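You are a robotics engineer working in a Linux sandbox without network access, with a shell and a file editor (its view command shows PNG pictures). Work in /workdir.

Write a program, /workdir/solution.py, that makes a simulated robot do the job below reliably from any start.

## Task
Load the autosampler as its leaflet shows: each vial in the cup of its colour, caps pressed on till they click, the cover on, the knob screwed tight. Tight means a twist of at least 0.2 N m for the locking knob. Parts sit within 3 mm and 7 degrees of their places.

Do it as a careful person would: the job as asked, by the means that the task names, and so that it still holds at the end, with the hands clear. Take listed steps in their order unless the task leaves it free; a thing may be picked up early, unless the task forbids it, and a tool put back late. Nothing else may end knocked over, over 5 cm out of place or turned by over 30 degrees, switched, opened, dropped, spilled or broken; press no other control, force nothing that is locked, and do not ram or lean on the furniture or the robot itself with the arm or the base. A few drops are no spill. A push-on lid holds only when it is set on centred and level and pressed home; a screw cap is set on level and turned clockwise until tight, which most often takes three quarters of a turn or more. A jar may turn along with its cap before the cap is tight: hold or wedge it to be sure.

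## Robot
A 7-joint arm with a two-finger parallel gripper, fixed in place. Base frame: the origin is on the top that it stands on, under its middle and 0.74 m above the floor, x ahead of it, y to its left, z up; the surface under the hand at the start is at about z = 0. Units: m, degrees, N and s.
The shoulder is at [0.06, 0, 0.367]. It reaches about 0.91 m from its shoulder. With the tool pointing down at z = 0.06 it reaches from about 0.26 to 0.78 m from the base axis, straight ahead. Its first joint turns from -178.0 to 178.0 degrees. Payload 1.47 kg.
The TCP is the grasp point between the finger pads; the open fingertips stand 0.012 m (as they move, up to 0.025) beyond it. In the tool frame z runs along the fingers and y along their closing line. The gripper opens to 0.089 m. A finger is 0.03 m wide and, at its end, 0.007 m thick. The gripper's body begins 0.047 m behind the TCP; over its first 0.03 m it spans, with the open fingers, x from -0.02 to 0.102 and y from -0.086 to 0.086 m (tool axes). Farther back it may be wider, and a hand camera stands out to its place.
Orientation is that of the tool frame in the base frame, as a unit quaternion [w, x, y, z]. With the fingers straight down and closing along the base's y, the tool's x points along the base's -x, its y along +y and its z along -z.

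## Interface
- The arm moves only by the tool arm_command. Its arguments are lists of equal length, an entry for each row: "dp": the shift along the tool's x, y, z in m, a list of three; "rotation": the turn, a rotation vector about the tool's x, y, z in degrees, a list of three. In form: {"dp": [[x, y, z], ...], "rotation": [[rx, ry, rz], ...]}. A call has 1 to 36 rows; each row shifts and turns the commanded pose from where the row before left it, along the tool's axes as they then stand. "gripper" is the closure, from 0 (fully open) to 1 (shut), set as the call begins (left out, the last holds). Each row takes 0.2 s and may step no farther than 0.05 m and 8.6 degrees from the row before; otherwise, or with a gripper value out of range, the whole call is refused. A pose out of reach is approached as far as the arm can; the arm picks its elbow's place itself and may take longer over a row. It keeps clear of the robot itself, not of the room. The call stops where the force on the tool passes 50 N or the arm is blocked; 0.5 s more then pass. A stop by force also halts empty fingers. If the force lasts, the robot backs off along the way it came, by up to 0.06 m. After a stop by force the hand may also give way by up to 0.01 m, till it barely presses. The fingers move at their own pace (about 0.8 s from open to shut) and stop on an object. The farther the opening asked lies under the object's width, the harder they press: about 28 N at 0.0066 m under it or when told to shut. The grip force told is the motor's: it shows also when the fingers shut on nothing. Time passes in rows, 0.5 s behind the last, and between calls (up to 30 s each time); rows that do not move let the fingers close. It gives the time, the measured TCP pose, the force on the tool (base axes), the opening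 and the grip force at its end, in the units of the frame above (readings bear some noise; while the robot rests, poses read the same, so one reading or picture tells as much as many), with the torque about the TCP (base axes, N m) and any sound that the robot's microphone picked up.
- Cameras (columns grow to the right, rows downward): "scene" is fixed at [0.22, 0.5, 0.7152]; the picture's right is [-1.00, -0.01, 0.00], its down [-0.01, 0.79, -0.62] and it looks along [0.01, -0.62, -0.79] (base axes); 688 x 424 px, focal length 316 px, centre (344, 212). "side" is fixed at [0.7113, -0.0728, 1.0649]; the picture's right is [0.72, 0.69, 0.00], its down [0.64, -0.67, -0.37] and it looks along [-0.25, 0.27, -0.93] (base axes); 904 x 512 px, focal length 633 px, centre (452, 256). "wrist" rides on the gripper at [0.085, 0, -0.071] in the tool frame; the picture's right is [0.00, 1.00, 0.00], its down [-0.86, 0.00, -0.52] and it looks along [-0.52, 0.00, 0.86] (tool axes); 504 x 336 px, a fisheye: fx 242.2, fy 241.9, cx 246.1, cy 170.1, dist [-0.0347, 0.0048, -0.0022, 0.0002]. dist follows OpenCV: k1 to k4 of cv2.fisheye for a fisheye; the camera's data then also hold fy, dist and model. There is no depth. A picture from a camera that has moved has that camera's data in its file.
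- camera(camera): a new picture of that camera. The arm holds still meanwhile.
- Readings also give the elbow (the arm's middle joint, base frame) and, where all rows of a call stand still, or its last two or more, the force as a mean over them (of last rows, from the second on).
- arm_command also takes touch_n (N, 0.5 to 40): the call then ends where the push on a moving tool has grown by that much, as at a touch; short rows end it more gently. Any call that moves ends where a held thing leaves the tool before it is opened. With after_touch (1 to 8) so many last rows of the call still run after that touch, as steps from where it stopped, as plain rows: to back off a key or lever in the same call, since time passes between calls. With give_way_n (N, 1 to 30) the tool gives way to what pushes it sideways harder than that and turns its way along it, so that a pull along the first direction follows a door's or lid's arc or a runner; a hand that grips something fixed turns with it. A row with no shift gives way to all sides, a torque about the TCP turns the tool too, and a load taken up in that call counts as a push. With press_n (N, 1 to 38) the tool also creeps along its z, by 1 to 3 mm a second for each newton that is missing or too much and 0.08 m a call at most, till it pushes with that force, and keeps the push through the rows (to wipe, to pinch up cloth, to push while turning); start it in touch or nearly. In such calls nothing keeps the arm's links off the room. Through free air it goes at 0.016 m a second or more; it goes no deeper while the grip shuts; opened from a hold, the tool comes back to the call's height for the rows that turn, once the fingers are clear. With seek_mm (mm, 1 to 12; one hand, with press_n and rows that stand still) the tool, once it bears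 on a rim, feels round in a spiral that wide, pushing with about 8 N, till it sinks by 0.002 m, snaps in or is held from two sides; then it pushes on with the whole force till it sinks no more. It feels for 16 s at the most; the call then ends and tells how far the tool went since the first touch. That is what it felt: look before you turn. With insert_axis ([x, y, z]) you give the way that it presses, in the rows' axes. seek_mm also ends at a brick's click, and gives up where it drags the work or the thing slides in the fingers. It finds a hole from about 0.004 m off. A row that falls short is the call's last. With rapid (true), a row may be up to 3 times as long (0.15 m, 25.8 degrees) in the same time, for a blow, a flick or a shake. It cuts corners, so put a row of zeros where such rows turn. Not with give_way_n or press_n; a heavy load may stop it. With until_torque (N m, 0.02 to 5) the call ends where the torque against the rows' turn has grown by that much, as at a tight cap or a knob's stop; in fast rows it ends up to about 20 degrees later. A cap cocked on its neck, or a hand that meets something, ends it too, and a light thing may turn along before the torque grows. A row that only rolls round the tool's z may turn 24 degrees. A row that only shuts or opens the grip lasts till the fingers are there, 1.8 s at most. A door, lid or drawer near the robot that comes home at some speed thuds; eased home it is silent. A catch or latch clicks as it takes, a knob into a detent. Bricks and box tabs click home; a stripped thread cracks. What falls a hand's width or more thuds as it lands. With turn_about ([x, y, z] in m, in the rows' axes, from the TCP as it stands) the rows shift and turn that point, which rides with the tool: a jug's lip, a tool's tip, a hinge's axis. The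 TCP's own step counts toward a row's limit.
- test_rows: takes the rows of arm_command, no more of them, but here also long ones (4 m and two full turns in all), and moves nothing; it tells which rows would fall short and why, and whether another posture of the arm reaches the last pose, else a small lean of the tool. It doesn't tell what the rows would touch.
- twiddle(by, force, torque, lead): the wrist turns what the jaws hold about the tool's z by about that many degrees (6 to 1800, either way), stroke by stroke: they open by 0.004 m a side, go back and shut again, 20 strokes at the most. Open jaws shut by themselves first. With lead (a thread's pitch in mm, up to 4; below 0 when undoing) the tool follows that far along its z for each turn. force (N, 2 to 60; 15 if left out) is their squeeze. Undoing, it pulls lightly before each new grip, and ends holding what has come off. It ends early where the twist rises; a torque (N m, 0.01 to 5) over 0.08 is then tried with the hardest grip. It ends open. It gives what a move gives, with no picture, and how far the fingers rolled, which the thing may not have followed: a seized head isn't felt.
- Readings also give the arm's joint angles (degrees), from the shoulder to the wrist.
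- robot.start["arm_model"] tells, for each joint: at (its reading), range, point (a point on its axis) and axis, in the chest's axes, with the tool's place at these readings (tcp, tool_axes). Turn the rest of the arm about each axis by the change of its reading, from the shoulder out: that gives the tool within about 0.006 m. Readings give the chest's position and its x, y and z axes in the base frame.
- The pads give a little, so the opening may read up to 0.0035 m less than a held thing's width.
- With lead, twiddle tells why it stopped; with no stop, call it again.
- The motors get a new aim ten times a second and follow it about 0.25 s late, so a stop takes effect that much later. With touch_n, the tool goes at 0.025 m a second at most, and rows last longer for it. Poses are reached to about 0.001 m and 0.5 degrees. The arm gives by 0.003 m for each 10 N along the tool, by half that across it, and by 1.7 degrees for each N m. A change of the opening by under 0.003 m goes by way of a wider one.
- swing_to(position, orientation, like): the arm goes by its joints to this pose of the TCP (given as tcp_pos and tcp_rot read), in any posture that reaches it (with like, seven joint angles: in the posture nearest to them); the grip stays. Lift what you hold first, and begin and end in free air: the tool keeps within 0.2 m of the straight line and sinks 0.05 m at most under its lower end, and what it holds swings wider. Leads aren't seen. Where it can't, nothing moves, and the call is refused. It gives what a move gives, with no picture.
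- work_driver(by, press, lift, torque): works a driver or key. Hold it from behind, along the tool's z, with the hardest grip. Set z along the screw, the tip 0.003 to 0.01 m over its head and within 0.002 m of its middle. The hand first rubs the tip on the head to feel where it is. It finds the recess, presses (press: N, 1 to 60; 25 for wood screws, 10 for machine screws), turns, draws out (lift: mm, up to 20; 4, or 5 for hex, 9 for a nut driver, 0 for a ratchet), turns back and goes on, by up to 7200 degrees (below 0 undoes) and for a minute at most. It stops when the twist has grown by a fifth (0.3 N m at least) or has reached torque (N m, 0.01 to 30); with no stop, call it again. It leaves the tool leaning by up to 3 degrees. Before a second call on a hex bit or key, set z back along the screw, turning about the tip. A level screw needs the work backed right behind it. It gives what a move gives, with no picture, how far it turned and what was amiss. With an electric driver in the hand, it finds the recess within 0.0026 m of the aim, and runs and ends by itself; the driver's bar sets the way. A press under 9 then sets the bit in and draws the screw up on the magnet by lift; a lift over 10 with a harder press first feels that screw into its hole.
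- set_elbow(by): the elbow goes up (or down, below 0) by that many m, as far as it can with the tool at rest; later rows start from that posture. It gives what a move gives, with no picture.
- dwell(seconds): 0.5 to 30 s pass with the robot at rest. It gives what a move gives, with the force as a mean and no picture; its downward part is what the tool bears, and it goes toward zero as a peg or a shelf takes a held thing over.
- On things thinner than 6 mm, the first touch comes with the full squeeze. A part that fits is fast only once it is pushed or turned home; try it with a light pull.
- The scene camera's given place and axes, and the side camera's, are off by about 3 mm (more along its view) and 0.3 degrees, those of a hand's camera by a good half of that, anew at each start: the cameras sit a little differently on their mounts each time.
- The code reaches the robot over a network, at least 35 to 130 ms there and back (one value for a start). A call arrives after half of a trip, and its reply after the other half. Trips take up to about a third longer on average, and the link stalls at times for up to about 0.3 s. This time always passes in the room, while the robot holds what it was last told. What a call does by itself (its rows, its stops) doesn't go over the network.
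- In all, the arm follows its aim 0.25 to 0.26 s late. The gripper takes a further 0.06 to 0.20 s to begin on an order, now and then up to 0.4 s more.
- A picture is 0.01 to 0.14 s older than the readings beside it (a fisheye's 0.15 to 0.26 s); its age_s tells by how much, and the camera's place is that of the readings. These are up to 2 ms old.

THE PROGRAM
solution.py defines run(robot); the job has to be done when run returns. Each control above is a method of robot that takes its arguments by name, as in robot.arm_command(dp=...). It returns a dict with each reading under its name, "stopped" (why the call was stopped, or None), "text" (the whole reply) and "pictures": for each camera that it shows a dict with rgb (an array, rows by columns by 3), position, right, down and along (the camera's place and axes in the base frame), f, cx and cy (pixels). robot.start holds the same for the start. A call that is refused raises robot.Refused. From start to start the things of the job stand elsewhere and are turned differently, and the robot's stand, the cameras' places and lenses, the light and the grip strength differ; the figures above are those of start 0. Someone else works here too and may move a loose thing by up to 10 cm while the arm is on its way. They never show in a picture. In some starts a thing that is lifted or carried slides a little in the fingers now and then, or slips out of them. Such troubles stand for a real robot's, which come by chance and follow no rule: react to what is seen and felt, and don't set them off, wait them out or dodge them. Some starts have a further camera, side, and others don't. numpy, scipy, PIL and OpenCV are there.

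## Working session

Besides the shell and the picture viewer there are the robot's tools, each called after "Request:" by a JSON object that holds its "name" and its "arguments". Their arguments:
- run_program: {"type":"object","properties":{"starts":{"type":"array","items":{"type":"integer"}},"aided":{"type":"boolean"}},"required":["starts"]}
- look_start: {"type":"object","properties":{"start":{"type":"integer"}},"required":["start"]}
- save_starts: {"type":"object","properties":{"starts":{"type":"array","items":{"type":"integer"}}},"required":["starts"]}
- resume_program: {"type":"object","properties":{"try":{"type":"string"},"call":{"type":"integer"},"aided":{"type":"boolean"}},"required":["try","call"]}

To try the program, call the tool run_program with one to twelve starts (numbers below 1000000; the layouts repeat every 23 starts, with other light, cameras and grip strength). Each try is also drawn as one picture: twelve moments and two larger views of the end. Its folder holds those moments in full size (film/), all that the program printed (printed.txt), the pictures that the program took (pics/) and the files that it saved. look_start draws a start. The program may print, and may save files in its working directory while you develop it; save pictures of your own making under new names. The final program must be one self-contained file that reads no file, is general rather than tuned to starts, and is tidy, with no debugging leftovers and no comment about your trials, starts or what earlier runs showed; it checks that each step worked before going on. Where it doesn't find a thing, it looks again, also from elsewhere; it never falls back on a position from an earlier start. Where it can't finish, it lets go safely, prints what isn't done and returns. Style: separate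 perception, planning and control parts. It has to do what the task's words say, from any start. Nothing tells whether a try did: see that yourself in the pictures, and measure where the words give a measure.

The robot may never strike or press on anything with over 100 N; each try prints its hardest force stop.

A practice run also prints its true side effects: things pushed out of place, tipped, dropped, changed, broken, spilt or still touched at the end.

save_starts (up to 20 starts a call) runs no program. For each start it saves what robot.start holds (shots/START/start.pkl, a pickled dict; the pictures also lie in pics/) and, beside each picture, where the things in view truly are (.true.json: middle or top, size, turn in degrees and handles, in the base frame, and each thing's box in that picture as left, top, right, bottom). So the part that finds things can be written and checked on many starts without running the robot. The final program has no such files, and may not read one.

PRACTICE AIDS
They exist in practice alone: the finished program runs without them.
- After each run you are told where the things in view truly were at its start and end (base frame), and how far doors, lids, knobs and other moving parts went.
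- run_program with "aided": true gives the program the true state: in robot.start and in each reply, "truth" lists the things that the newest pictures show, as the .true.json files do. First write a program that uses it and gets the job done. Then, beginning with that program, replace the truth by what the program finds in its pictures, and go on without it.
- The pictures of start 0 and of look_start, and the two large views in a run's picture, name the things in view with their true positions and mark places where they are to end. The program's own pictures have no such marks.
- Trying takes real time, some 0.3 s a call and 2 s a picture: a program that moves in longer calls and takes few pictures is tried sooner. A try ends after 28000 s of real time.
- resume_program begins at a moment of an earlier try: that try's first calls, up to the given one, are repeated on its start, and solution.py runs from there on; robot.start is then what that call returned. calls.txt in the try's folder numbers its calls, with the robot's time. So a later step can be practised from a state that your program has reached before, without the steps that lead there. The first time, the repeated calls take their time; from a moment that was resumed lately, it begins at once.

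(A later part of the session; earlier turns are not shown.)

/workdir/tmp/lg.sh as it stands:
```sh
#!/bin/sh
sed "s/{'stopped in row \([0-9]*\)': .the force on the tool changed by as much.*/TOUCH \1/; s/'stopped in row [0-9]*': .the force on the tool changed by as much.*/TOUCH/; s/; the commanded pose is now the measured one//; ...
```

Request:
{"name": "run_program", "arguments": {"starts": [47,48,49,50,52,67,54,55,56,62,68,58], "aided": true}}

```text
start 47: the program ran to its end; ended at 963 s after 404 calls; force stops 0; side effects: none; picture: runs/021_start47/film.png
truly, at the start (base frame, m): vial carousel middle [0.655, -0.4, 0.039], turned 180.0 degrees; blank vial middle [0.771, -0.328, 0.032], turned -113.0 degrees; standard vial middle [0.517, -0.09, 0.026], turned 89.0 degrees; autosampler vial middle [0.713, -0.202, 0.032], turned -90.0 degrees; autosampler vial middle [0.427, -0.119, 0.026], turned 128.0 degrees; autosampler vial middle [0.669, -0.116, 0.026], turned 106.0 degrees; autosampler vial middle [0.66, -0.291, 0.032], turned -130.0 degrees; autosampler vial middle [0.76, -0.157, 0.026], turned -27.0 degrees; standard vial middle [0.475, -0.118, 0.026], turned 24.0 degrees; carousel cover middle [0.255, -0.4, 0.015], turned -180.0 degrees; snap cap middle [0.159, -0.103, 0.006], turned -90.0 degrees; snap cap middle [0.521, -0.224, 0.012], turned 34.0 degrees; snap cap middle [0.058, -0.215, 0.006], turned -114.0 degrees; snap cap middle [0.363, -0.142, 0.006], turned -31.0 degrees; snap cap middle [0.414, -0.238, 0.012], turned -111.0 degrees; snap cap middle [0.427, -0.055, 0.006], turned -132.0 degrees
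truly, at the end (base frame, m): vial carousel middle [0.45, -0.375, 0.081], turned 180.0 degrees; blank vial middle [0.45, -0.316, 0.082], turned -120.0 degrees; standard vial middle [0.493, -0.334, 0.082], turned 106.0 degrees; autosampler vial middle [0.39, -0.375, 0.082], turned -114.0 degrees; autosampler vial middle [0.408, -0.418, 0.082], turned 60.0 degrees; autosampler vial middle [0.45, -0.435, 0.082], turned 61.0 degrees; autosampler vial middle [0.492, -0.418, 0.082], turned -158.0 degrees; autosampler vial middle [0.511, -0.376, 0.082], turned -55.0 degrees; standard vial middle [0.408, -0.333, 0.082], turned -15.0 degrees; carousel cover middle [0.451, -0.375, 0.123], turned 180.0 degrees; snap cap middle [0.45, -0.316, 0.106], turned -103.0 degrees; snap cap middle [0.408, -0.333, 0.106], turned -1.0 degrees; snap cap middle [0.511, -0.376, 0.106], turned -52.0 degrees; snap cap middle [0.408, -0.418, 0.106], turned -69.0 degrees; snap cap middle [0.39, -0.375, 0.106], turned -113.0 degrees; snap cap middle [0.45, -0.435, 0.106], turned -178.0 degrees
white cap at cup 1: the fingers did not close on it
white cap at cup 1: it slipped out of the fingers
The autosampler is loaded.

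start 48: the program ran to its end; ended at 1558 s after 781 calls; force stops 0; side effects: none; picture: runs/021_start48/film.png
truly, at the start (base frame, m): vial carousel middle [0.758, -0.15, 0.039], turned 75.0 degrees; blank vial middle [0.742, 0.046, 0.032], turned 6.0 degrees; standard vial middle [0.646, 0.05, 0.032], turned -77.0 degrees; autosampler vial middle [0.793, 0.028, 0.032], turned -180.0 degrees; autosampler vial middle [0.651, 0.114, 0.026], turned 1.0 degrees; autosampler vial middle [0.476, 0.039, 0.032], turned 141.0 degrees; autosampler vial middle [0.725, 0.193, 0.026], turned 173.0 degrees; autosampler vial middle [0.418, 0.163, 0.026], turned -121.0 degrees; standard vial middle [0.603, 0.133, 0.026], turned -87.0 degrees; carousel cover middle [0.305, -0.15, 0.015], turned 180.0 degrees; snap cap middle [0.408, 0.017, 0.012], turned 16.0 degrees; snap cap middle [0.635, -0.011, 0.012], turned -14.0 degrees; snap cap middle [0.096, -0.249, 0.006], turned -140.0 degrees; snap cap middle [0.194, -0.049, 0.012], turned 150.0 degrees; snap cap middle [0.562, 0.023, 0.012], turned 35.0 degrees; snap cap middle [0.113, -0.172, 0.006], turned 142.0 degrees
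truly, at the end (base frame, m): vial carousel middle [0.501, -0.125, 0.081], turned 180.0 degrees; blank vial middle [0.501, -0.065, 0.082], turned -39.0 degrees; standard vial middle [0.459, -0.082, 0.082], turned -95.0 degrees; autosampler vial middle [0.441, -0.124, 0.082], turned 156.0 degrees; autosampler vial middle [0.458, -0.167, 0.082], turned -7.0 degrees; autosampler vial middle [0.501, -0.185, 0.082], turned 94.0 degrees; autosampler vial middle [0.543, -0.168, 0.082], turned 134.0 degrees; autosampler vial middle [0.561, -0.125, 0.082], turned -159.0 degrees; standard vial middle [0.544, -0.083, 0.082], turned -96.0 degrees; carousel cover middle [0.305, -0.15, 0.015], turned -180.0 degrees; snap cap middle [0.501, -0.065, 0.106], turned 5.0 degrees; snap cap middle [0.459, -0.082, 0.106], turned -20.0 degrees; snap cap middle [0.543, -0.168, 0.106], turned -73.0 degrees; snap cap middle [0.38, 0.122, 0.006], turned 117.0 degrees; snap cap middle [0.441, -0.124, 0.106], turned 20.0 degrees; snap cap middle [0.501, -0.185, 0.106], turned 179.0 degrees
blue cap at cup 4: it slipped out of the fingers
blue cap at cup 7: it cannot be brought into a good grip
blue cap at cup 7: it cannot be brought into a good grip
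blue cap at cup 7: it cannot be brought into a good grip
blue cap at cup 7: it cannot be brought into a good grip
blue cap at cup 7: the fingers did not close on it
blue cap at cup 7: the fingers did not close on it
blue cap at cup 7: the fingers did not close on it
blue cap at cup 7: the fingers did not close on it
Stopped, as it keeps going wrong. Not done: blue cap at cup 7, red cap at cup 8, cover, orange knob

start 49: the program ran to its end; ended at 754 s after 313 calls; force stops 0; side effects: none; picture: runs/021_start49/film.png
truly, at the start (base frame, m): vial carousel middle [0.401, 0.717, 0.039], turned 99.0 degrees; blank vial middle [0.474, 0.601, 0.032], turned 94.0 degrees; standard vial middle [0.075, 0.647, 0.026], turned -46.0 degrees; autosampler vial middle [0.11, 0.447, 0.026], turned 3.0 degrees; autosampler vial middle [0.269, 0.626, 0.032], turned 40.0 degrees; autosampler vial middle [0.429, 0.6, 0.032], turned 5.0 degrees; autosampler vial middle [0.115, 0.523, 0.026], turned 150.0 degrees; autosampler vial middle [0.119, 0.66, 0.026], turned -84.0 degrees; standard vial middle [0.248, 0.681, 0.032], turned -86.0 degrees; carousel cover middle [0.4, 0.255, 0.015], turned -90.0 degrees; snap cap middle [0.105, 0.386, 0.006], turned 22.0 degrees; snap cap middle [0.253, 0.568, 0.012], turned -59.0 degrees; snap cap middle [0.317, 0.151, 0.012], turned 100.0 degrees; snap cap middle [0.084, 0.24, 0.006], turned 156.0 degrees; snap cap middle [0.41, 0.042, 0.006], turned 80.0 degrees; snap cap middle [0.269, 0.324, 0.012], turned -120.0 degrees
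truly, at the end (base frame, m): vial carousel middle [0.375, 0.45, 0.081], turned -89.0 degrees; blank vial middle [0.315, 0.449, 0.082], turned 109.0 degrees; standard vial middle [0.332, 0.492, 0.082], turned -46.0 degrees; autosampler vial middle [0.377, 0.39, 0.082], turned -17.0 degrees; autosampler vial middle [0.418, 0.409, 0.082], turned -20.0 degrees; autosampler vial middle [0.435, 0.451, 0.082], turned 0.0 degrees; autosampler vial middle [0.417, 0.493, 0.082], turned 122.0 degrees; autosampler vial middle [0.375, 0.511, 0.082], turned -83.0 degrees; standard vial middle [0.333, 0.407, 0.082], turned -98.0 degrees; carousel cover middle [0.4, 0.255, 0.015], turned -90.0 degrees; snap cap middle [0.315, 0.449, 0.106], turned 0.0 degrees; snap cap middle [0.253, 0.568, 0.012], turned -59.0 degrees; snap cap middle [0.435, 0.451, 0.106], turned 118.0 degrees; snap cap middle [0.017, 0.185, 0.006], turned 166.0 degrees; snap cap middle [0.417, 0.493, 0.106], turned 120.0 degrees; snap cap middle [0.377, 0.39, 0.106], turned -141.0 degrees
blue cap at cup 6: the fingers did not close on it
blue cap at cup 7: the fingers cannot get at it
blue cap at cup 7: the fingers cannot get at it
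blue cap at cup 7: the fingers cannot get at it
blue cap at cup 7: the fingers cannot get at it
blue cap at cup 7: the fingers cannot get at it
blue cap at cup 7: the fingers cannot get at it
blue cap at cup 7: the fingers cannot get at it
blue cap at cup 7: the fingers cannot get at it
Stopped, as it keeps going wrong. Not done: blue cap at cup 7, red cap at cup 8, cover, orange knob

start 50: the program ran to its end; ended at 310 s after 138 calls; force stops 0; side effects: as vial3 is still touched; picture: runs/021_start50/film.png
truly, at the start (base frame, m): vial carousel middle [0.705, -0.35, 0.039], turned 180.0 degrees; blank vial middle [0.554, -0.027, 0.026], turned 45.0 degrees; standard vial middle [0.645, -0.067, 0.026], turned 177.0 degrees; autosampler vial middle [0.516, -0.15, 0.032], turned -44.0 degrees; autosampler vial middle [0.82, -0.27, 0.032], turned 67.0 degrees; autosampler vial middle [0.549, -0.206, 0.032], turned -147.0 degrees; autosampler vial middle [0.776, -0.182, 0.032], turned -97.0 degrees; autosampler vial middle [0.602, -0.166, 0.032], turned -132.0 degrees; standard vial middle [0.703, -0.038, 0.026], turned -44.0 degrees; carousel cover middle [0.305, -0.35, 0.015], turned -180.0 degrees; snap cap middle [0.106, -0.357, 0.006], turned -80.0 degrees; snap cap middle [0.642, -0.184, 0.012], turned 92.0 degrees; snap cap middle [0.188, -0.403, 0.012], turned 46.0 degrees; snap cap middle [0.431, -0.048, 0.006], turned -85.0 degrees; snap cap middle [0.375, -0.083, 0.006], turned 175.0 degrees; snap cap middle [0.377, -0.028, 0.006], turned -147.0 degrees
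truly, at the end (base frame, m): vial carousel middle [0.5, -0.325, 0.081], turned 180.0 degrees; blank vial middle [0.501, -0.266, 0.082], turned 8.0 degrees; standard vial middle [0.459, -0.283, 0.082], turned 162.0 degrees; autosampler vial middle [0.44, -0.326, 0.082], turned -68.0 degrees; autosampler vial middle [0.388, -0.242, 0.343], turned 53.0 degrees; autosampler vial middle [0.549, -0.206, 0.032], turned -147.0 degrees; autosampler vial middle [0.776, -0.182, 0.032], turned -97.0 degrees; autosampler vial middle [0.602, -0.166, 0.032], turned -132.0 degrees; standard vial middle [0.703, -0.038, 0.026], turned -44.0 degrees; carousel cover middle [0.305, -0.35, 0.015], turned 180.0 degrees; snap cap middle [0.106, -0.357, 0.006], turned -80.0 degrees; snap cap middle [0.642, -0.184, 0.012], turned 91.0 degrees; snap cap middle [0.188, -0.403, 0.012], turned 46.0 degrees; snap cap middle [0.431, -0.048, 0.006], turned -85.0 degrees; snap cap middle [0.375, -0.083, 0.006], turned 175.0 degrees; snap cap middle [0.377, -0.028, 0.006], turned -147.0 degrees
green vial at cup 4: the arm does not get there
green vial at cup 4: the arm does not get there
green vial at cup 4: the arm does not get there
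green vial at cup 4: the arm does not get there
green vial at cup 4: the arm does not get there
green vial at cup 4: the arm does not get there
green vial at cup 4: the arm does not get there
green vial at cup 4: the arm does not get there
Stopped, as it keeps going wrong. Not done: green vial at cup 4, purple vial at cup 5, orange vial at cup 6, teal vial at cup 7, brown vial at cup 8, white cap at cup 1, red cap at cup 2, blue cap at cup 3, blue cap at cup 4, blue cap at cup 5, blue cap at cup 6, blue cap at cup 7, red cap at cup 8, cover, orange knob

start 52: the program ran to its end; ended at 888 s after 369 calls; force stops 1, the hardest at 50 N; side effects: none; picture: runs/021_start52/film.png
truly, at the start (base frame, m): vial carousel middle [0.746, 0.18, 0.039], turned -135.0 degrees; blank vial middle [0.438, 0.272, 0.026], turned -93.0 degrees; standard vial middle [0.527, 0.336, 0.011], turned -144.0 degrees; autosampler vial middle [0.548, 0.189, 0.032], turned 141.0 degrees; autosampler vial middle [0.411, 0.011, 0.032], turned 150.0 degrees; autosampler vial middle [0.45, 0.326, 0.026], turned -132.0 degrees; autosampler vial middle [0.525, 0.425, 0.026], turned 97.0 degrees; autosampler vial middle [0.829, 0.261, 0.032], turned 55.0 degrees; standard vial middle [0.656, 0.291, 0.032], turned -123.0 degrees; carousel cover middle [0.463, -0.103, 0.015], turned -135.0 degrees; snap cap middle [0.38, -0.207, 0.012], turned 106.0 degrees; snap cap middle [0.344, 0.073, 0.012], turned -59.0 degrees; snap cap middle [0.401, 0.24, 0.006], turned -161.0 degrees; snap cap middle [0.343, -0.151, 0.012], turned -30.0 degrees; snap cap middle [0.419, 0.2, 0.006], turned 37.0 degrees; snap cap middle [0.419, 0.112, 0.012], turned 45.0 degrees
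truly, at the end (base frame, m): vial carousel middle [0.584, 0.053, 0.081], turned -133.0 degrees; blank vial middle [0.54, 0.094, 0.082], turned -120.0 degrees; standard vial middle [0.582, 0.113, 0.082], turned 95.0 degrees; autosampler vial middle [0.543, 0.009, 0.082], turned 112.0 degrees; autosampler vial middle [0.586, -0.007, 0.082], turned 121.0 degrees; autosampler vial middle [0.627, 0.013, 0.082], turned -168.0 degrees; autosampler vial middle [0.644, 0.054, 0.082], turned 48.0 degrees; autosampler vial middle [0.625, 0.097, 0.082], turned 49.0 degrees; standard vial middle [0.524, 0.051, 0.082], turned -149.0 degrees; carousel cover middle [0.584, 0.052, 0.123], turned -135.0 degrees; snap cap middle [0.54, 0.094, 0.106], turned 113.0 degrees; snap cap middle [0.524, 0.051, 0.106], turned -49.0 degrees; snap cap middle [0.627, 0.013, 0.106], turned -174.0 degrees; snap cap middle [0.644, 0.054, 0.106], turned 40.0 degrees; snap cap middle [0.586, -0.007, 0.106], turned 83.0 degrees; snap cap middle [0.543, 0.009, 0.106], turned 39.0 degrees
The autosampler is loaded.

start 67: the program ran to its end; ended at 893 s after 373 calls; force stops 0; side effects: none; picture: runs/021_start67/film.png
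truly, at the start (base frame, m): vial carousel middle [0.675, 0.322, 0.039], turned -135.0 degrees; blank vial middle [0.612, 0.416, 0.032], turned 1.0 degrees; standard vial middle [0.462, 0.528, 0.026], turned -83.0 degrees; autosampler vial middle [0.634, 0.498, 0.032], turned -124.0 degrees; autosampler vial middle [0.342, 0.372, 0.026], turned -109.0 degrees; autosampler vial middle [0.434, 0.318, 0.032], turned 46.0 degrees; autosampler vial middle [0.512, 0.365, 0.032], turned 135.0 degrees; autosampler vial middle [0.734, 0.417, 0.032], turned -33.0 degrees; standard vial middle [0.343, 0.258, 0.032], turned 139.0 degrees; carousel cover middle [0.392, 0.039, 0.015], turned -135.0 degrees; snap cap middle [0.409, 0.35, 0.012], turned -88.0 degrees; snap cap middle [0.149, 0.148, 0.006], turned -165.0 degrees; snap cap middle [0.416, 0.466, 0.006], turned -59.0 degrees; snap cap middle [0.385, 0.3, 0.012], turned -129.0 degrees; snap cap middle [0.197, 0.205, 0.006], turned -110.0 degrees; snap cap middle [0.289, 0.192, 0.012], turned 159.0 degrees
truly, at the end (base frame, m): vial carousel middle [0.512, 0.195, 0.081], turned -136.0 degrees; blank vial middle [0.471, 0.238, 0.082], turned -31.0 degrees; standard vial middle [0.514, 0.254, 0.082], turned -107.0 degrees; autosampler vial middle [0.469, 0.153, 0.082], turned -139.0 degrees; autosampler vial middle [0.511, 0.135, 0.082], turned -103.0 degrees; autosampler vial middle [0.554, 0.152, 0.082], turned 22.0 degrees; autosampler vial middle [0.573, 0.194, 0.082], turned 120.0 degrees; autosampler vial middle [0.555, 0.236, 0.082], turned -38.0 degrees; standard vial middle [0.452, 0.196, 0.082], turned 123.0 degrees; carousel cover middle [0.513, 0.194, 0.123], turned -136.0 degrees; snap cap middle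 [0.471, 0.238, 0.106], turned -103.0 degrees; snap cap middle [0.514, 0.254, 0.106], turned -151.0 degrees; snap cap middle [0.573, 0.194, 0.106], turned -44.0 degrees; snap cap middle [0.469, 0.153, 0.106], turned -149.0 degrees; snap cap middle [0.555, 0.236, 0.106], turned 70.0 degrees; snap cap middle [0.511, 0.135, 0.106], turned 137.0 degrees
The autosampler is loaded.

start 54: the program ran to its end; ended at 974 s after 516 calls; force stops 0; side effects: none; picture: runs/021_start54/film.png
truly, at the start (base frame, m): vial carousel middle [0.746, 0.18, 0.039], turned -135.0 degrees; blank vial middle [0.802, 0.301, 0.032], turned -105.0 degrees; standard vial middle [0.656, 0.248, 0.032], turned 166.0 degrees; autosampler vial middle [0.633, 0.292, 0.032], turned -31.0 degrees; autosampler vial middle [0.615, 0.345, 0.032], turned 108.0 degrees; autosampler vial middle [0.287, 0.148, 0.026], turned 115.0 degrees; autosampler vial middle [0.336, 0.189, 0.026], turned -129.0 degrees; autosampler vial middle [0.555, 0.245, 0.032], turned 139.0 degrees; standard vial middle [0.481, 0.206, 0.032], turned -105.0 degrees; carousel cover middle [0.463, -0.103, 0.015], turned -135.0 degrees; snap cap middle [0.217, 0.136, 0.006], turned -12.0 degrees; snap cap middle [0.476, 0.358, 0.006], turned -110.0 degrees; snap cap middle [0.303, -0.104, 0.012], turned -9.0 degrees; snap cap middle [0.456, 0.167, 0.012], turned 63.0 degrees; snap cap middle [0.388, 0.22, 0.006], turned -87.0 degrees; snap cap middle [0.316, 0.089, 0.006], turned 113.0 degrees
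truly, at the end (base frame, m): vial carousel middle [0.583, 0.053, 0.081], turned -136.0 degrees; blank vial middle [0.541, 0.096, 0.082], turned -119.0 degrees; standard vial middle [0.584, 0.113, 0.082], turned 173.0 degrees; autosampler vial middle [0.577, 0.019, 0.075], turned -109.0 degrees; autosampler vial middle [0.583, -0.007, 0.082], turned 39.0 degrees; autosampler vial middle [0.625, 0.01, 0.082], turned 84.0 degrees; autosampler vial middle [0.644, 0.052, 0.082], turned -160.0 degrees; autosampler vial middle [0.626, 0.095, 0.082], turned 115.0 degrees; standard vial middle [0.524, 0.054, 0.082], turned -137.0 degrees; carousel cover middle [0.463, -0.103, 0.015], turned -135.0 degrees; snap cap middle [0.541, 0.096, 0.106], turned -49.0 degrees; snap cap middle [0.524, 0.054, 0.106], turned 174.0 degrees; snap cap middle [0.303, -0.104, 0.012], turned -9.0 degrees; snap cap middle [0.399, 0.011, 0.012], turned 115.0 degrees; snap cap middle [0.388, 0.22, 0.006], turned -87.0 degrees; snap cap middle [0.316, 0.089, 0.006], turned 113.0 degrees
blue cap at cup 3: it does not go on
blue cap at cup 3: it does not go on
blue cap at cup 3: it does not go on
blue cap at cup 3: it does not go on
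blue cap at cup 3: it does not go on
blue cap at cup 3: it does not go on
blue cap at cup 3: it does not go on
blue cap at cup 3: it does not go on
Stopped, as it keeps going wrong. Not done: blue cap at cup 3, blue cap at cup 4, blue cap at cup 5, blue cap at cup 6, blue cap at cup 7, red cap at cup 8, cover, orange knob

start 55: the program ran to its end; ended at 648 s after 227 calls; force stops 0; side effects: none; picture: runs/021_start55/film.png
truly, at the start (base frame, m): vial carousel middle [0.4, 0.655, 0.039], turned -90.0 degrees; blank vial middle [0.235, 0.482, 0.032], turned 164.0 degrees; standard vial middle [0.277, 0.687, 0.032], turned -90.0 degrees; autosampler vial middle [0.376, 0.77, 0.032], turned 164.0 degrees; autosampler vial middle [0.133, 0.522, 0.026], turned 180.0 degrees; autosampler vial middle [0.109, 0.381, 0.026], turned -114.0 degrees; autosampler vial middle [0.062, 0.629, 0.026], turned -25.0 degrees; autosampler vial middle [0.258, 0.409, 0.032], turned -72.0 degrees; standard vial middle [0.29, 0.612, 0.032], turned -102.0 degrees; carousel cover middle [0.4, 0.255, 0.015], turned -90.0 degrees; snap cap middle [0.408, 0.139, 0.012], turned -88.0 degrees; snap cap middle [0.196, 0.401, 0.012], turned 114.0 degrees; snap cap middle [0.481, 0.039, 0.006], turned 118.0 degrees; snap cap middle [0.108, 0.302, 0.006], turned 144.0 degrees; snap cap middle [0.262, 0.209, 0.012], turned 158.0 degrees; snap cap middle [0.199, 0.169, 0.012], turned 132.0 degrees
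truly, at the end (base frame, m): vial carousel middle [0.375, 0.45, 0.081], turned -90.0 degrees; blank vial middle [0.315, 0.45, 0.082], turned 151.0 degrees; standard vial middle [0.277, 0.687, 0.032], turned -90.0 degrees; autosampler vial middle [0.374, 0.39, 0.082], turned 150.0 degrees; autosampler vial middle [0.417, 0.408, 0.082], turned 106.0 degrees; autosampler vial middle [0.434, 0.45, 0.082], turned -150.0 degrees; autosampler vial middle [0.062, 0.629, 0.026], turned -25.0 degrees; autosampler vial middle [0.258, 0.409, 0.032], turned -72.0 degrees; standard vial middle [0.332, 0.409, 0.082], turned -110.0 degrees; carousel cover middle [0.4, 0.255, 0.015], turned -90.0 degrees; snap cap middle [0.408, 0.139, 0.012], turned -88.0 degrees; snap cap middle [0.196, 0.401, 0.012], turned 114.0 degrees; snap cap middle [0.481, 0.039, 0.006], turned 118.0 degrees; snap cap middle [0.108, 0.302, 0.006], turned 144.0 degrees; snap cap middle [0.262, 0.209, 0.012], turned 158.0 degrees; snap cap middle [0.199, 0.169, 0.012], turned 132.0 degrees
purple vial at cup 5: it did not stay in its place
Stopped, as it is nowhere to be seen. Not done: purple vial at cup 5, orange vial at cup 6, teal vial at cup 7, brown vial at cup 8, white cap at cup 1, red cap at cup 2, blue cap at cup 3, blue cap at cup 4, blue cap at cup 5, blue cap at cup 6, blue cap at cup 7, red cap at cup 8, cover, orange knob

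start 56: the program ran to its end; ended at 844 s after 343 calls; force stops 0; side effects: none; picture: runs/021_start56/film.png
truly, at the start (base frame, m): vial carousel middle [0.245, 0.4, 0.039], turned 0.0 degrees; blank vial middle [0.129, 0.374, 0.032], turned 114.0 degrees; standard vial middle [0.367, 0.214, 0.032], turned 91.0 degrees; autosampler vial middle [0.32, 0.286, 0.032], turned -125.0 degrees; autosampler vial middle [0.47, 0.264, 0.032], turned -1.0 degrees; autosampler vial middle [0.282, 0.215, 0.032], turned -114.0 degrees; autosampler vial middle [0.428, 0.231, 0.032], turned -46.0 degrees; autosampler vial middle [0.338, 0.098, 0.026], turned -30.0 degrees; standard vial middle [0.214, 0.195, 0.032], turned -143.0 degrees; carousel cover middle [0.645, 0.4, 0.015], turned 0.0 degrees; snap cap middle [0.64, 0.291, 0.012], turned 150.0 degrees; snap cap middle [0.597, 0.066, 0.006], turned -3.0 degrees; snap cap middle [0.492, 0.222, 0.012], turned 24.0 degrees; snap cap middle [0.611, 0.148, 0.006], turned 179.0 degrees; snap cap middle [0.755, 0.263, 0.012], turned -96.0 degrees; snap cap middle [0.437, 0.131, 0.006], turned 114.0 degrees
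truly, at the end (base frame, m): vial carousel middle [0.45, 0.375, 0.081], turned -1.0 degrees; blank vial middle [0.449, 0.315, 0.082], turned 66.0 degrees; standard vial middle [0.492, 0.331, 0.082], turned 68.0 degrees; autosampler vial middle [0.51, 0.375, 0.082], turned -134.0 degrees; autosampler vial middle [0.494, 0.417, 0.082], turned 128.0 degrees; autosampler vial middle [0.452, 0.435, 0.082], turned -107.0 degrees; autosampler vial middle [0.409, 0.419, 0.082], turned -70.0 degrees; autosampler vial middle [0.39, 0.377, 0.082], turned -2.0 degrees; standard vial middle [0.407, 0.334, 0.082], turned -166.0 degrees; carousel cover middle [0.45, 0.376, 0.123], turned 1.0 degrees; snap cap middle [0.449, 0.315, 0.106], turned 117.0 degrees; snap cap middle [0.407, 0.334, 0.106], turned 63.0 degrees; snap cap middle [0.51, 0.375, 0.106], turned 45.0 degrees; snap cap middle [0.409, 0.419, 0.106], turned 155.0 degrees; snap cap middle [0.39, 0.377, 0.106], turned -76.0 degrees; snap cap middle [0.452, 0.435, 0.106], turned 134.0 degrees
The autosampler is loaded.

start 62: the program ran to its end; ended at 965 s after 378 calls; force stops 0; side effects: none; picture: runs/021_start62/film.png
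truly, at the start (base frame, m): vial carousel middle [0.735, 0.242, 0.039], turned -132.0 degrees; blank vial middle [0.446, 0.192, 0.032], turned 62.0 degrees; standard vial middle [0.459, 0.356, 0.026], turned 111.0 degrees; autosampler vial middle [0.659, 0.329, 0.032], turned 79.0 degrees; autosampler vial middle [0.388, 0.306, 0.026], turned 177.0 degrees; autosampler vial middle [0.509, 0.448, 0.026], turned -141.0 degrees; autosampler vial middle [0.635, 0.298, 0.032], turned 141.0 degrees; autosampler vial middle [0.466, 0.41, 0.026], turned -43.0 degrees; standard vial middle [0.622, 0.505, 0.026], turned 41.0 degrees; carousel cover middle [0.463, -0.032, 0.015], turned -135.0 degrees; snap cap middle [0.311, -0.171, 0.006], turned -11.0 degrees; snap cap middle [0.531, 0.291, 0.012], turned 54.0 degrees; snap cap middle [0.413, 0.266, 0.006], turned 44.0 degrees; snap cap middle [0.302, 0.088, 0.012], turned 7.0 degrees; snap cap middle [0.269, -0.031, 0.012], turned 41.0 degrees; snap cap middle [0.496, 0.22, 0.012], turned 150.0 degrees
truly, at the end (base frame, m): vial carousel middle [0.584, 0.123, 0.081], turned -135.0 degrees; blank vial middle [0.541, 0.165, 0.082], turned 47.0 degrees; standard vial middle [0.523, 0.123, 0.082], turned 90.0 degrees; autosampler vial middle [0.541, 0.081, 0.082], turned 57.0 degrees; autosampler vial middle [0.584, 0.063, 0.082], turned 94.0 degrees; autosampler vial middle [0.627, 0.081, 0.082], turned -179.0 degrees; autosampler vial middle [0.644, 0.123, 0.082], turned 112.0 degrees; autosampler vial middle [0.626, 0.166, 0.082], turned -70.0 degrees; standard vial middle [0.583, 0.183, 0.082], turned 34.0 degrees; carousel cover middle [0.584, 0.123, 0.123], turned -135.0 degrees; snap cap middle [0.541,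 0.165, 0.106], turned 49.0 degrees; snap cap middle [0.523, 0.123, 0.106], turned 55.0 degrees; snap cap middle [0.584, 0.063, 0.106], turned 88.0 degrees; snap cap middle [0.627, 0.081, 0.106], turned 52.0 degrees; snap cap middle [0.626, 0.166, 0.106], turned 53.0 degrees; snap cap middle [0.541, 0.081, 0.106], turned 21.0 degrees
carousel: the fingers did not close on it
The autosampler is loaded.

start 68: the program ran to its end; ended at 944 s after 380 calls; force stops 0; side effects: none; picture: runs/021_start68/film.png
truly, at the start (base frame, m): vial carousel middle [0.705, -0.35, 0.039], turned 180.0 degrees; blank vial middle [0.654, -0.176, 0.032], turned 35.0 degrees; standard vial middle [0.752, -0.078, 0.026], turned -79.0 degrees; autosampler vial middle [0.646, -0.221, 0.032], turned -131.0 degrees; autosampler vial middle [0.365, -0.168, 0.032], turned 62.0 degrees; autosampler vial middle [0.257, -0.07, 0.026], turned 16.0 degrees; autosampler vial middle [0.83, -0.303, 0.032], turned -72.0 degrees; autosampler vial middle [0.438, -0.206, 0.032], turned 54.0 degrees; standard vial middle [0.5, -0.058, 0.026], turned 174.0 degrees; carousel cover middle [0.305, -0.35, 0.015], turned 180.0 degrees; snap cap middle [0.518, -0.145, 0.012], turned -133.0 degrees; snap cap middle [0.309, -0.216, 0.012], turned -78.0 degrees; snap cap middle [0.257, 0.017, 0.006], turned 137.0 degrees; snap cap middle [0.388, -0.044, 0.006], turned -118.0 degrees; snap cap middle [0.528, -0.204, 0.012], turned -120.0 degrees; snap cap middle [0.06, -0.254, 0.006], turned -157.0 degrees
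truly, at the end (base frame, m): vial carousel middle [0.5, -0.325, 0.081], turned -180.0 degrees; blank vial middle [0.499, -0.265, 0.082], turned 59.0 degrees; standard vial middle [0.542, -0.282, 0.082], turned -87.0 degrees; autosampler vial middle [0.44, -0.325, 0.082], turned -143.0 degrees; autosampler vial middle [0.458, -0.368, 0.082], turned 17.0 degrees; autosampler vial middle [0.5, -0.384, 0.082], turned 14.0 degrees; autosampler vial middle [0.543, -0.367, 0.082], turned -100.0 degrees; autosampler vial middle [0.56, -0.324, 0.082], turned 99.0 degrees; standard vial middle [0.457, -0.283, 0.082], turned 159.0 degrees; carousel cover middle [0.5, -0.325, 0.123], turned -180.0 degrees; snap cap middle [0.499, -0.265, 0.106], turned -110.0 degrees; snap cap middle [0.457, -0.283, 0.106], turned -92.0 degrees; snap cap middle [0.543, -0.367, 0.106], turned 89.0 degrees; snap cap middle [0.458, -0.368, 0.106], turned -155.0 degrees; snap cap middle [0.44, -0.325, 0.106], turned 98.0 degrees; snap cap middle [0.56, -0.324, 0.106], turned -104.0 degrees
The autosampler is loaded.

start 58: the program ran to its end; ended at 894 s after 355 calls; force stops 0; side effects: none; picture: runs/021_start58/film.png
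truly, at the start (base frame, m): vial carousel middle [0.693, 0.136, 0.039], turned 49.0 degrees; blank vial middle [0.457, 0.092, 0.032], turned 47.0 degrees; standard vial middle [0.382, 0.287, 0.026], turned -69.0 degrees; autosampler vial middle [0.313, 0.191, 0.026], turned -20.0 degrees; autosampler vial middle [0.55, 0.116, 0.032], turned -20.0 degrees; autosampler vial middle [0.438, 0.13, 0.032], turned -22.0 degrees; autosampler vial middle [0.576, 0.245, 0.032], turned -58.0 degrees; autosampler vial middle [0.371, 0.2, 0.026], turned -64.0 degrees; standard vial middle [0.554, 0.394, 0.026], turned -21.0 degrees; carousel cover middle [0.392, -0.173, 0.015], turned -135.0 degrees; snap cap middle [0.321, -0.287, 0.012], turned -10.0 degrees; snap cap middle [0.388, 0.093, 0.012], turned 115.0 degrees; snap cap middle [0.363, 0.055, 0.012], turned -68.0 degrees; snap cap middle [0.267, -0.018, 0.012], turned 148.0 degrees; snap cap middle [0.325, -0.379, 0.006], turned 28.0 degrees; snap cap middle [0.273, 0.133, 0.006], turned -117.0 degrees
truly, at the end (base frame, m): vial carousel middle [0.513, -0.018, 0.081], turned -134.0 degrees; blank vial middle [0.469, 0.024, 0.082], turned 80.0 degrees; standard vial middle [0.453, -0.019, 0.082], turned -131.0 degrees; autosampler vial middle [0.471, -0.061, 0.082], turned -71.0 degrees; autosampler vial middle [0.514, -0.078, 0.082], turned -63.0 degrees; autosampler vial middle [0.556, -0.059, 0.082], turned -49.0 degrees; autosampler vial middle [0.573, -0.016, 0.082], turned -80.0 degrees; autosampler vial middle [0.554, 0.026, 0.082], turned -82.0 degrees; standard vial middle [0.511, 0.042, 0.082], turned -12.0 degrees; carousel cover middle [0.513, -0.018, 0.123], turned -135.0 degrees; snap cap middle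 [0.469, 0.024, 0.106], turned 136.0 degrees; snap cap middle [0.453, -0.019, 0.106], turned -42.0 degrees; snap cap middle [0.471, -0.061, 0.106], turned -96.0 degrees; snap cap middle [0.514, -0.078, 0.106], turned 142.0 degrees; snap cap middle [0.554, 0.026, 0.106], turned 89.0 degrees; snap cap middle [0.556, -0.059, 0.106], turned -154.0 degrees
The autosampler is loaded.
```

```bash
cd /workdir; OMP_NUM_THREADS=1 python3 tmp/f4.py runs/021_start* | cut -c1-420; echo; sh tmp/lg.sh runs/021_start50 200 | sed -n '/SLOT green/,$p' | sed -n '4,22p'; echo; sh tmp/lg.sh runs/021_start52 300 | grep -B8 -A6 "passe\|50 N\|force on" | head -40
```

```text
021_start47 17 carries; p51 MOVED autosampler vial 117mm tilt0; p60 MOVED snap cap 61mm tilt0; p73 snap cap d[ 0.2  0.1 -0.4] tilt 3->17
021_start48 26 carries; p20 vial carousel d[-0.8  0.1  3.7] tilt 0->1; p91 MOVED snap cap 108mm tilt180; p96 snap cap d[-0.7 -0.1  0.5] tilt 177->180; p107 MOVED snap cap 6mm tilt180; p112 MOVED snap cap 6mm tilt180; p118 MOVED snap cap 7mm tilt180; p125 MOVED snap cap 5mm tilt180; p137 snap cap d[ 0.3  0.5 -0.8] tilt 179->176; p145 snap cap d[ 2.1 -0.2  0.4] tilt 180->180; p149 MOVED snap cap 6mm tilt180; p157 MOVED
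021_start49 13 carries; p19 vial carousel d[-0.  -1.9  0.9] tilt 0->0; p78 MOVED snap cap 87mm tilt0
021_start50 4 carries; 
021_start52 18 carries; p55 MOVED standard vial 0mm tilt0; p61 MOVED snap cap 76mm tilt0; p64 snap cap d[-0.4 -0.5 -0.5] tilt 0->16; p65 snap cap d[-0.5  0.2 -1.6] tilt 16->4
021_start54 35 carries; p70 snap cap d[ 1.  -0.3 -2. ] tilt 3->38; p71 snap cap d[-0.  -0.7 -0.1] tilt 38->13
021_start55 6 carries; 
021_start56 16 carries; p37 autosampler vial d[-1.9 -0.6 -0.3] tilt 2->2
021_start58 16 carries; p19 vial carousel d[ 2.  -0.7 -0.3] tilt 0->0
021_start62 16 carries; p18 MOVED vial carousel 57mm tilt0; p22 vial carousel d[-2.2  0.3  6.8] tilt 0->1; p69 MOVED snap cap 2mm tilt14; p70 snap cap d[-2.  -1.3  0.2] tilt 14->14
021_start67 17 carries; p62 snap cap d[ 0.2 -0.4 -4.6] tilt 15->9; p86 snap cap d[-1.6  2.5 -0.4] tilt 0->0
021_start68 16 carries; p63 MOVED snap cap 61mm tilt0; p73 snap cap d[-0.2  2.5  0.3] tilt 2->2

 #97 picture 35 rerr [ 0.2 -0.7 -0.1] pose-aim [ 0.9 -0.7 0.4]
hover green vial was [ 820.2 -269.6 6. ] d [-0.3 -0.9 0. ] rot [0. 0. 0.] score 0.95
 #98 236.1 n7 -> [ 795.1 -261.8 99.2] r-3 t29.8 F [ 0.1 0.1 -0.1] g39.7/0 q3=0 
 #99 239.3 n13 {'touch_n': 4.0} -> [ 815.9 -270.3 61. ] r-3 t29.8 F [-0.2 -0.1 0. ] g39.7/0 q3=0 
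 #100 240.4 n1 {'gripper': 1.0} -> [ 816.9 -270.4 61.2] r-3 t29.8 F [-0.1 0. 0.3] g22.3/20 q3=0 
 #101 picture 36 rerr [ 0.1 -0.5 -0.3] pose-aim [ 1.2 -1.1 0.2]
picked green vial was [ 819.6 -271.1 6. ] d [-0.5 -0.4 0. ] rot [-0. -0. 0.] score 0.77
 #102 243.2 n2 -> [ 816.8 -270.3 61. ] r-3 t29.8 F [0.4 0.3 0.5] g22.3/21 q3=0 
 #103 247.5 n19 -> [ 817. -270.5 300.1] r-3 t29.8 F [-0.1 -0.1 -0.1] g22.3/21 q3=0 
 #104 249.7 swing n0 -> [ 397.4 -250.3 330. ] r0 t0.0 F [ 0. 0.3 -0.8] g22.3/21 q3=0 
 #105 252.2 n2 -> [ 397.9 -250. 329.7] r0 t0.0 F [ 0.2 -0. -0.4] g22.3/21 q3=0 
TROUBLE the arm does not get there
SLOT green vial at cup 4
 #106 254.8 n2 -> [ 397.9 -250. 329.7] r0 t0.0 F [-0.1 0.1 -0.3] g22.3/21 q3=0 
 #107 256.0 n3 -> [ 397.9 -250. 329.7] r0 t0.0 F [ 0.1 0. -0.4] g22.3/20 q3=0 
 #108 256.8 swing n0 -> [ 397.9 -250. 329.7] r0 t0.0 F [ 0.7 0.3 -0.3] g22.3/20 q3=0 
 #109 259.3 n2 -> [ 397.9 -250. 329.7] r0 t0.0 F [-0.1 -0. -0.2] g22.3/21 q3=0 
TROUBLE the arm does not get there
SLOT green vial at cup 4

seated white cap was [540.6 94.5 100. ] d [-0.8 0. 0. ] rot [0. 0. 0.] score 0.79
SLOT red cap at cup 2
 #231 491.7 n1 {'gripper': 0.545} -> [534.5 94.3 163.1] r-3 t19.1 F [-0. 0.1 0. ] g40.3/0 q3=9 
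 #232 495.5 n16 -> [345.3 72. 103.2] r31 t0.1 F [0.2 0.1 0. ] g40.3/0 q3=27 
 #233 picture 67 rerr [0.6 0.2 0.1] pose-aim [ 0.1 -0.7 0. ]
hover red cap was [344.7 72.9 6. ] d [-0. -0.3 0. ] rot [0. 0. 0.] score 0.92
 #234 497.6 n7 -> [344.2 72. 79.1] r31 t0.1 F [0.2 0.1 0.1] g40.3/0 q3=20 
 #235 500.7 n13 {'touch_n': 4.0} -> [343.8 72.4 32.8] r31 t0.1 F [-0. -0.1 0.1] g40.3/0 q3=-1 
 #236 501.8 n1 {'gripper': 1.0} -> [344.8 72.6 34.9] r31 t-0.1 F [-1. 0.5 4.1] g25.0/26 q3=0 {'stops so far': '1, the hardest at 50 N', 'stopped in row 1': 'the force on the tool passed its limit at 50 N (the readings are from after the stop)'}
 #237 picture 68 rerr [0.8 0.4 0.4] pose-aim [0.2 0.2 0.3]
picked red cap was [344.7 72.5 6. ] d [-0.5 -0. -0. ] rot [-0. 0. -0.] score 0.35
 #238 507.4 n24 -> [524.6 49.7 146.8] r47 t0.3 F [-0.1 0.3 -0.2] g25.0/26 q3=26 {'stops so far': '1, the hardest at 50 N'}
 #239 picture 69 rerr [ 0.9 0.6 -0.3] pose-aim [-0. -1.5 0.5]
held red cap was [-0.7 -0.3 29.2] d [ 0.6 0.3 -3.6] rot [-0. -0.2 0. ] score 0.53
 before 0.21
 #240 509.1 n4 -> [524.7 50.8 137.4] r48 t0.3 F [ 0.2 0.2 -0.1] g25.0/26 q3=25 {'stops so far': '1, the hardest at 50 N'}
 #241 510.2 n7 {'touch_n': 3.0} -> [524.7 51.5 134.2] r48 t0.3 F [0.5 0.7 0. ] g25.0/26 q3=25 {'stops so far': '1, the hardest at 50 N', TOUCH
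 #242 511.9 n6 {'touch_n': 7.0} -> [524.7 51.7 126.6] r48 t0.4 F [-1.9 0.1 1.8] g25.0/26 q3=24 {'stops so far': '1, the hardest at 50 N', TOUCH
 #243 513.1 n5 {'touch_n': 7.0} -> [524.9 51.9 126.5] r48 t0.4 F [-1.5 0.9 2.1] g25.0/26 q3=24 {'stops so far': '1, the hardest at 50 N', TOUCH
 #244 514.7 n5 {'touch_n': 14.0} -> [525.3 51. 122. ] r48 t0.4 F [-3.8 0.9 9.6] g23.2/26 q3=24 {'heard': 'snap', 'stops so far': '1, the hardest at 50 N'}
 #245 516.6 n1 {'gripper': 0.624} -> [525.2 50.9 121.9] r48 t0.3 F [-0.1 0.3 0.3] g33.5/0 q3=24 {'stops so far': '1, the hardest at 50 N'}
 #246 518.9 n9 -> [525.4 51.6 162.5] r48 t0.3 F [-0.3 -0. 0.2] g33.5/0 q3=27 {'stops so far': '1, the hardest at 50 N'}
 #247 picture 70 rerr [0.7 0.4 0.1] pose-aim [ 0.3 0. -0.5]
seated red cap was [524.3 51.7 100. ] d [ 0.7 -0.9 0. ] rot [0. 0. 0.] score 0.83
SLOT blue cap at cup 3
 #248 520.1 n1 {'gripper': 0.545} -> [525.1 51.4 162.8] r48 t0.3 F [ 0.1 -0. -0.3] g40.0/0 q3=27 {'stops so far': '1, the hardest at 50 N'}
 #249 523.9 n16 -> [418.7 111.4 102.3] r-2 t-0.1 F [-0.2 -0. 0. ] g40.0/0 q3=24 {'stops so far': '1, the hardest at 50 N'}
 #250 picture 71 rerr [ 0.6 -0. -0.1] pose-aim [-0.2 -0.7 -0.8]
hover blue cap was [418.9 111.8 6. ] d [-0. -0.3 0. ] rot [0. 0. 0.] score 0.90
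 #251 526.0 n7 -> [418.2 110.6 77.4] r-2 t0.0 F [ 0. 0. -0.1] g40.0/0 q3=19 {'stops so far': '1, the hardest at 50 N'}
 #252 529.1 n13 {'touch_n': 4.0} -> [418.3 111.6 33.1] r-2 t0.0 F [0. 0.1 0.1] g40.0/0 q3=10 {'stops so far': '1, the hardest at 50 N'}
 #253 530.3 n1 {'gripper': 1.0} -> [418.2 111.6 33. ] r-2 t-0.1 F [ 0. 0.2 -0. ] g23.5/25 q3=10 {'stops so far': '1, the hardest at 50 N'}
 #254 picture 72 rerr [0.7 0.1 0. ] pose-aim [-0.4 0.2 0.1]
picked blue cap was [418.8 111.8 6. ] d [-0.8 -0.5 -0. ] rot [-0. -0. -0.] score 0.86
 #255 535.9 n24 -> [544.2 9.8 142.2] r8 t0.0 F [-0.1 0. 0.1] g23.5/26 q3=20 {'stops so far': '1, the hardest at 50 N'}
 #256 picture 73 rerr [0.6 0.1 0.1] pose-aim [ 0.4 -0.2 -0.6]
held blue cap was [-0.4 0.2 27.2] d [-0.9 -0.1 0. ] rot [-0. -2.8 0. ] score 0.76
 before 0.73
 #257 537.3 n3 -> [542.5 9.4 138.4] r8 t0.0 F [ 0. -0.1 -0.2] g23.5/26 q3=20 {'stops so far': '1, the hardest at 50 N'}
 #258 538.7 n7 {'touch_n': 3.0} -> [543.4 9.6 132.5] r8 t-0.1 F [ 0.6 -0.3 0.6] g23.5/26 q3=19 {'stops so far': '1, the hardest at 50 N', TOUCH
```

```bash
cd /workdir && sh tmp/lg.sh runs/021_start54 220 | sed -n '/SLOT yellow/,/SLOT green/p'; sh tmp/lg.sh runs/021_start55 220 | sed -n '/SLOT purple/,$p' | grep -v "n[0-9]* ->" | head -24; grep -h "^seated" runs/021_*/log.txt | awk '{k=($3=="was")?$2:$3; print k,$NF}' | sort | awk '{a[$1]=a[$1]" "$2} END{for(k in a) print k,a[k]}' | cut -c1-250
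```

```text
SLOT yellow vial at cup 3
 #92 228.3 n1 {'gripper': 0.558} -> [525.4 53.9 150. ] r-16 t0.2 F [ 0.1 0. -0. ] g39.8/0 q3=-6 
 #93 232.4 n17 -> [634.4 291.7 125.8] r3 t-0.1 F [-0.2 -0. -0.2] g39.8/0 q3=4 
 #94 picture 33 rerr [ 1. -0.4 0. ] pose-aim [-0.2 -0.5 0.1]
hover yellow vial was [634.5 291.9 6. ] d [-0.7 -0.7 0. ] rot [0. 0. 0.] score 0.85
 #95 234.5 n7 -> [633.5 291.2 102. ] r3 t-0.1 F [-0.4 0. -0.1] g39.8/0 q3=4 
 #96 237.7 n13 {'touch_n': 4.0} -> [632.1 293. 56.5] r3 t-0.1 F [0. 0.3 0.1] g39.8/0 q3=4 
 #97 238.9 n1 {'gripper': 1.0} -> [632.3 292.9 56.7] r3 t-0.1 F [ 0.3 -0.2 -0. ] g21.7/28 q3=4 
 #98 picture 34 rerr [ 1. -0.3 -0.1] pose-aim [-1. 1.4 0.4]
picked yellow vial was [632.5 293.4 6. ] d [ 0. -0.5 0. ] rot [ 0. -0. 0.] score 0.79
 #99 245.9 n30 -> [540. 10.8 134.6] r5 t0.3 F [-0.1 -0.1 -0.2] g21.7/28 q3=-3 
 #100 picture 35 rerr [ 1.3 -0.1 -0.1] pose-aim [-0.4 -0. 0.1]
held yellow vial was [-0. 0.5 50.6] d [ 0.3 -0.1 -0.3] rot [0. 0. 0.] score 0.73
 before 0.73
 #101 247.6 n4 -> [542.2 10.4 130.5] r5 t0.1 F [ 0.1 0.1 -0.3] g21.7/28 q3=-3 
 #102 249.0 n9 {'touch_n': 3.0} -> [542.5 10.6 123.7] r6 t0.1 F [ 0.1 -0.1 -0.6] g21.7/28 q3=-3 TOUCH 4
 #103 251.2 n8 {'touch_n': 7.0} -> [541.5 10.7 106.5] r6 t0.3 F [-1.6 -0.4 4.4] g21.7/28 q3=-2 
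 #104 252.8 n1 {'gripper': 0.637} -> [541.4 10.8 106.5] r6 t0.1 F [0.1 0.1 0.2] g32.4/0 q3=-3 
 #105 255.2 n9 -> [541.4 10.3 148.9] r6 t0.1 F [-0. 0.2 -0.4] g32.4/0 q3=-3 
 #106 picture 36 rerr [ 1.1 -0.5 -0.1] pose-aim [-0.4 -0.6 -0.3]
seated yellow vial was [541.8 10.4 56. ] d [ 0.2 -0. 0. ] rot [0. 0. 0.] score 0.78
SLOT green vial at cup 4
SLOT purple vial at cup 5
 #125 309.1 n1 {'gripper': 0.558} -> [419. 411. 152.2] r-40 t-0.4 F [ 0. 0.4 -0. ] g39.6/0 q3=1 
 #127 picture 41 rerr [-0.1 0.5 -0.4] pose-aim [ 0. 0.1 -0.1]
hover purple vial was [108.8 381.6 0. ] d [ 0.3 -0.3 0. ] rot [0. 0. 0.] score 0.74
 #129 319.6 n13 {'touch_n': 4.0} -> [109.4 380.5 49.8] r0 t-0.1 F [ 0.2 -0.1 0. ] g39.6/0 q3=11 
 #130 320.9 n1 {'gripper': 1.0} -> [109.3 380.5 49.8] r0 t-0.1 F [0.2 0.1 0.2] g22.1/28 q3=11 
 #131 picture 42 rerr [ 0.1 0.7 -0.2] pose-aim [ 0.4 -0.4 -0. ]
picked purple vial was [109.5 381.2 -0. ] d [ 0.3 -0.7 0. ] rot [-0. 0. -0.] score 0.79
 #133 picture 43 rerr [-0.2 0.7 -0.4] pose-aim [-0.2 -0.1 -0.4]
held purple vial was [-0. 0.4 50. ] d [ 0.3 -0. -0.3] rot [-0. -0.1 0. ] score 0.72
 before 0.72
 #135 331.2 n9 {'touch_n': 3.0} -> [434.7 453.1 123.3] r-3 t-0.2 F [ 0.2 -1. 0. ] g22.1/28 q3=6 TOUCH 3
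 #136 332.4 n8 {'touch_n': 7.0} -> [434.6 453.2 122.9] r-3 t-0.2 F [-0.2 -0.5 0.1] g22.1/28 q3=6 TOUCH 3
 #137 340.8 n3 {'press_n': 8.0, 'seek_mm': 4.0} -> [432.5 449.6 106. ] r-4 t1.1 F [-0.6 -2. 6.3] g22.1/28 q3=5 {'the tool went since the first touch': [-0.0023, -0.0033, 0.0003], 'stopped in row 3': 'it sank and bears ag
 #138 342.3 n1 {'gripper': 0.637} -> [432.4 449.2 105.6] r-4 t1.1 F [0.1 0.4 0. ] g32.5/0 q3=5 
 #140 picture 44 rerr [ 0.1 1.1 -0.3] pose-aim [ 0.5 -0.3 -0.4]
seated purple vial was [435.4 453.2 56. ] d [-1. -3.1 0. ] rot [0. 0. 0.] score 0.78
 #142 picture 45 rerr [-0.4 0.6 -0.6] pose-aim [-0.4 -0.4 -0.2]
 #144 picture 46 rerr [ 0.1 0.6 -0.3] pose-aim [0.6 0.1 0.4]
seated purple vial was [435.4 453.2 56. ] d [-0.9 -3. 0. ] rot [0. 0. 0.] score 0.80
TROUBLE it did not stay in its place
SLOT purple vial at cup 5
 #146 picture 47 rerr [ 0.2 0.9 -0.4] pose-aim [ 0.8 -0.1 0.3]
 #148 picture 48 rerr [-0.2 0.6 -0.1] pose-aim [-0.3 0.1 0.1]
cap  0.51 0.68 0.68 0.69 0.69 0.70 0.70 0.71 0.72 0.72 0.73 0.73 0.74 0.74 0.75 0.75 0.75 0.76 0.76 0.76 0.76 0.76 0.76 0.77 0.78 0.78 0.78 0.78 0.78 0.79 0.79 0.79 0.79 0.79 0.79 0.80 0.80 0.80 0.80 0.80 0.80 0.80 0.80 0.80 0.80 0.81 0.81 0.81 0.81 
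knob  0.80 0.80 0.80 0.80 0.85 0.88 0.89
carousel  0.71 0.73 0.75 0.75 0.76 0.76 0.77 0.77 0.78 0.78 0.78 0.79
vial  0.35 0.44 0.51 0.53 0.53 0.54 0.54 0.55 0.55 0.55 0.58 0.58 0.58 0.59 0.59 0.60 0.60 0.60 0.60 0.61 0.63 0.63 0.63 0.63 0.64 0.64 0.64 0.64 0.65 0.65 0.65 0.65 0.67 0.67 0.67 0.68 0.69 0.69 0.69 0.69 0.69 0.70 0.70 0.71 0.71 0.71 0.71 0.72 0.73
cover  0.85 0.87 0.87 0.88 0.88 0.89 0.90
```

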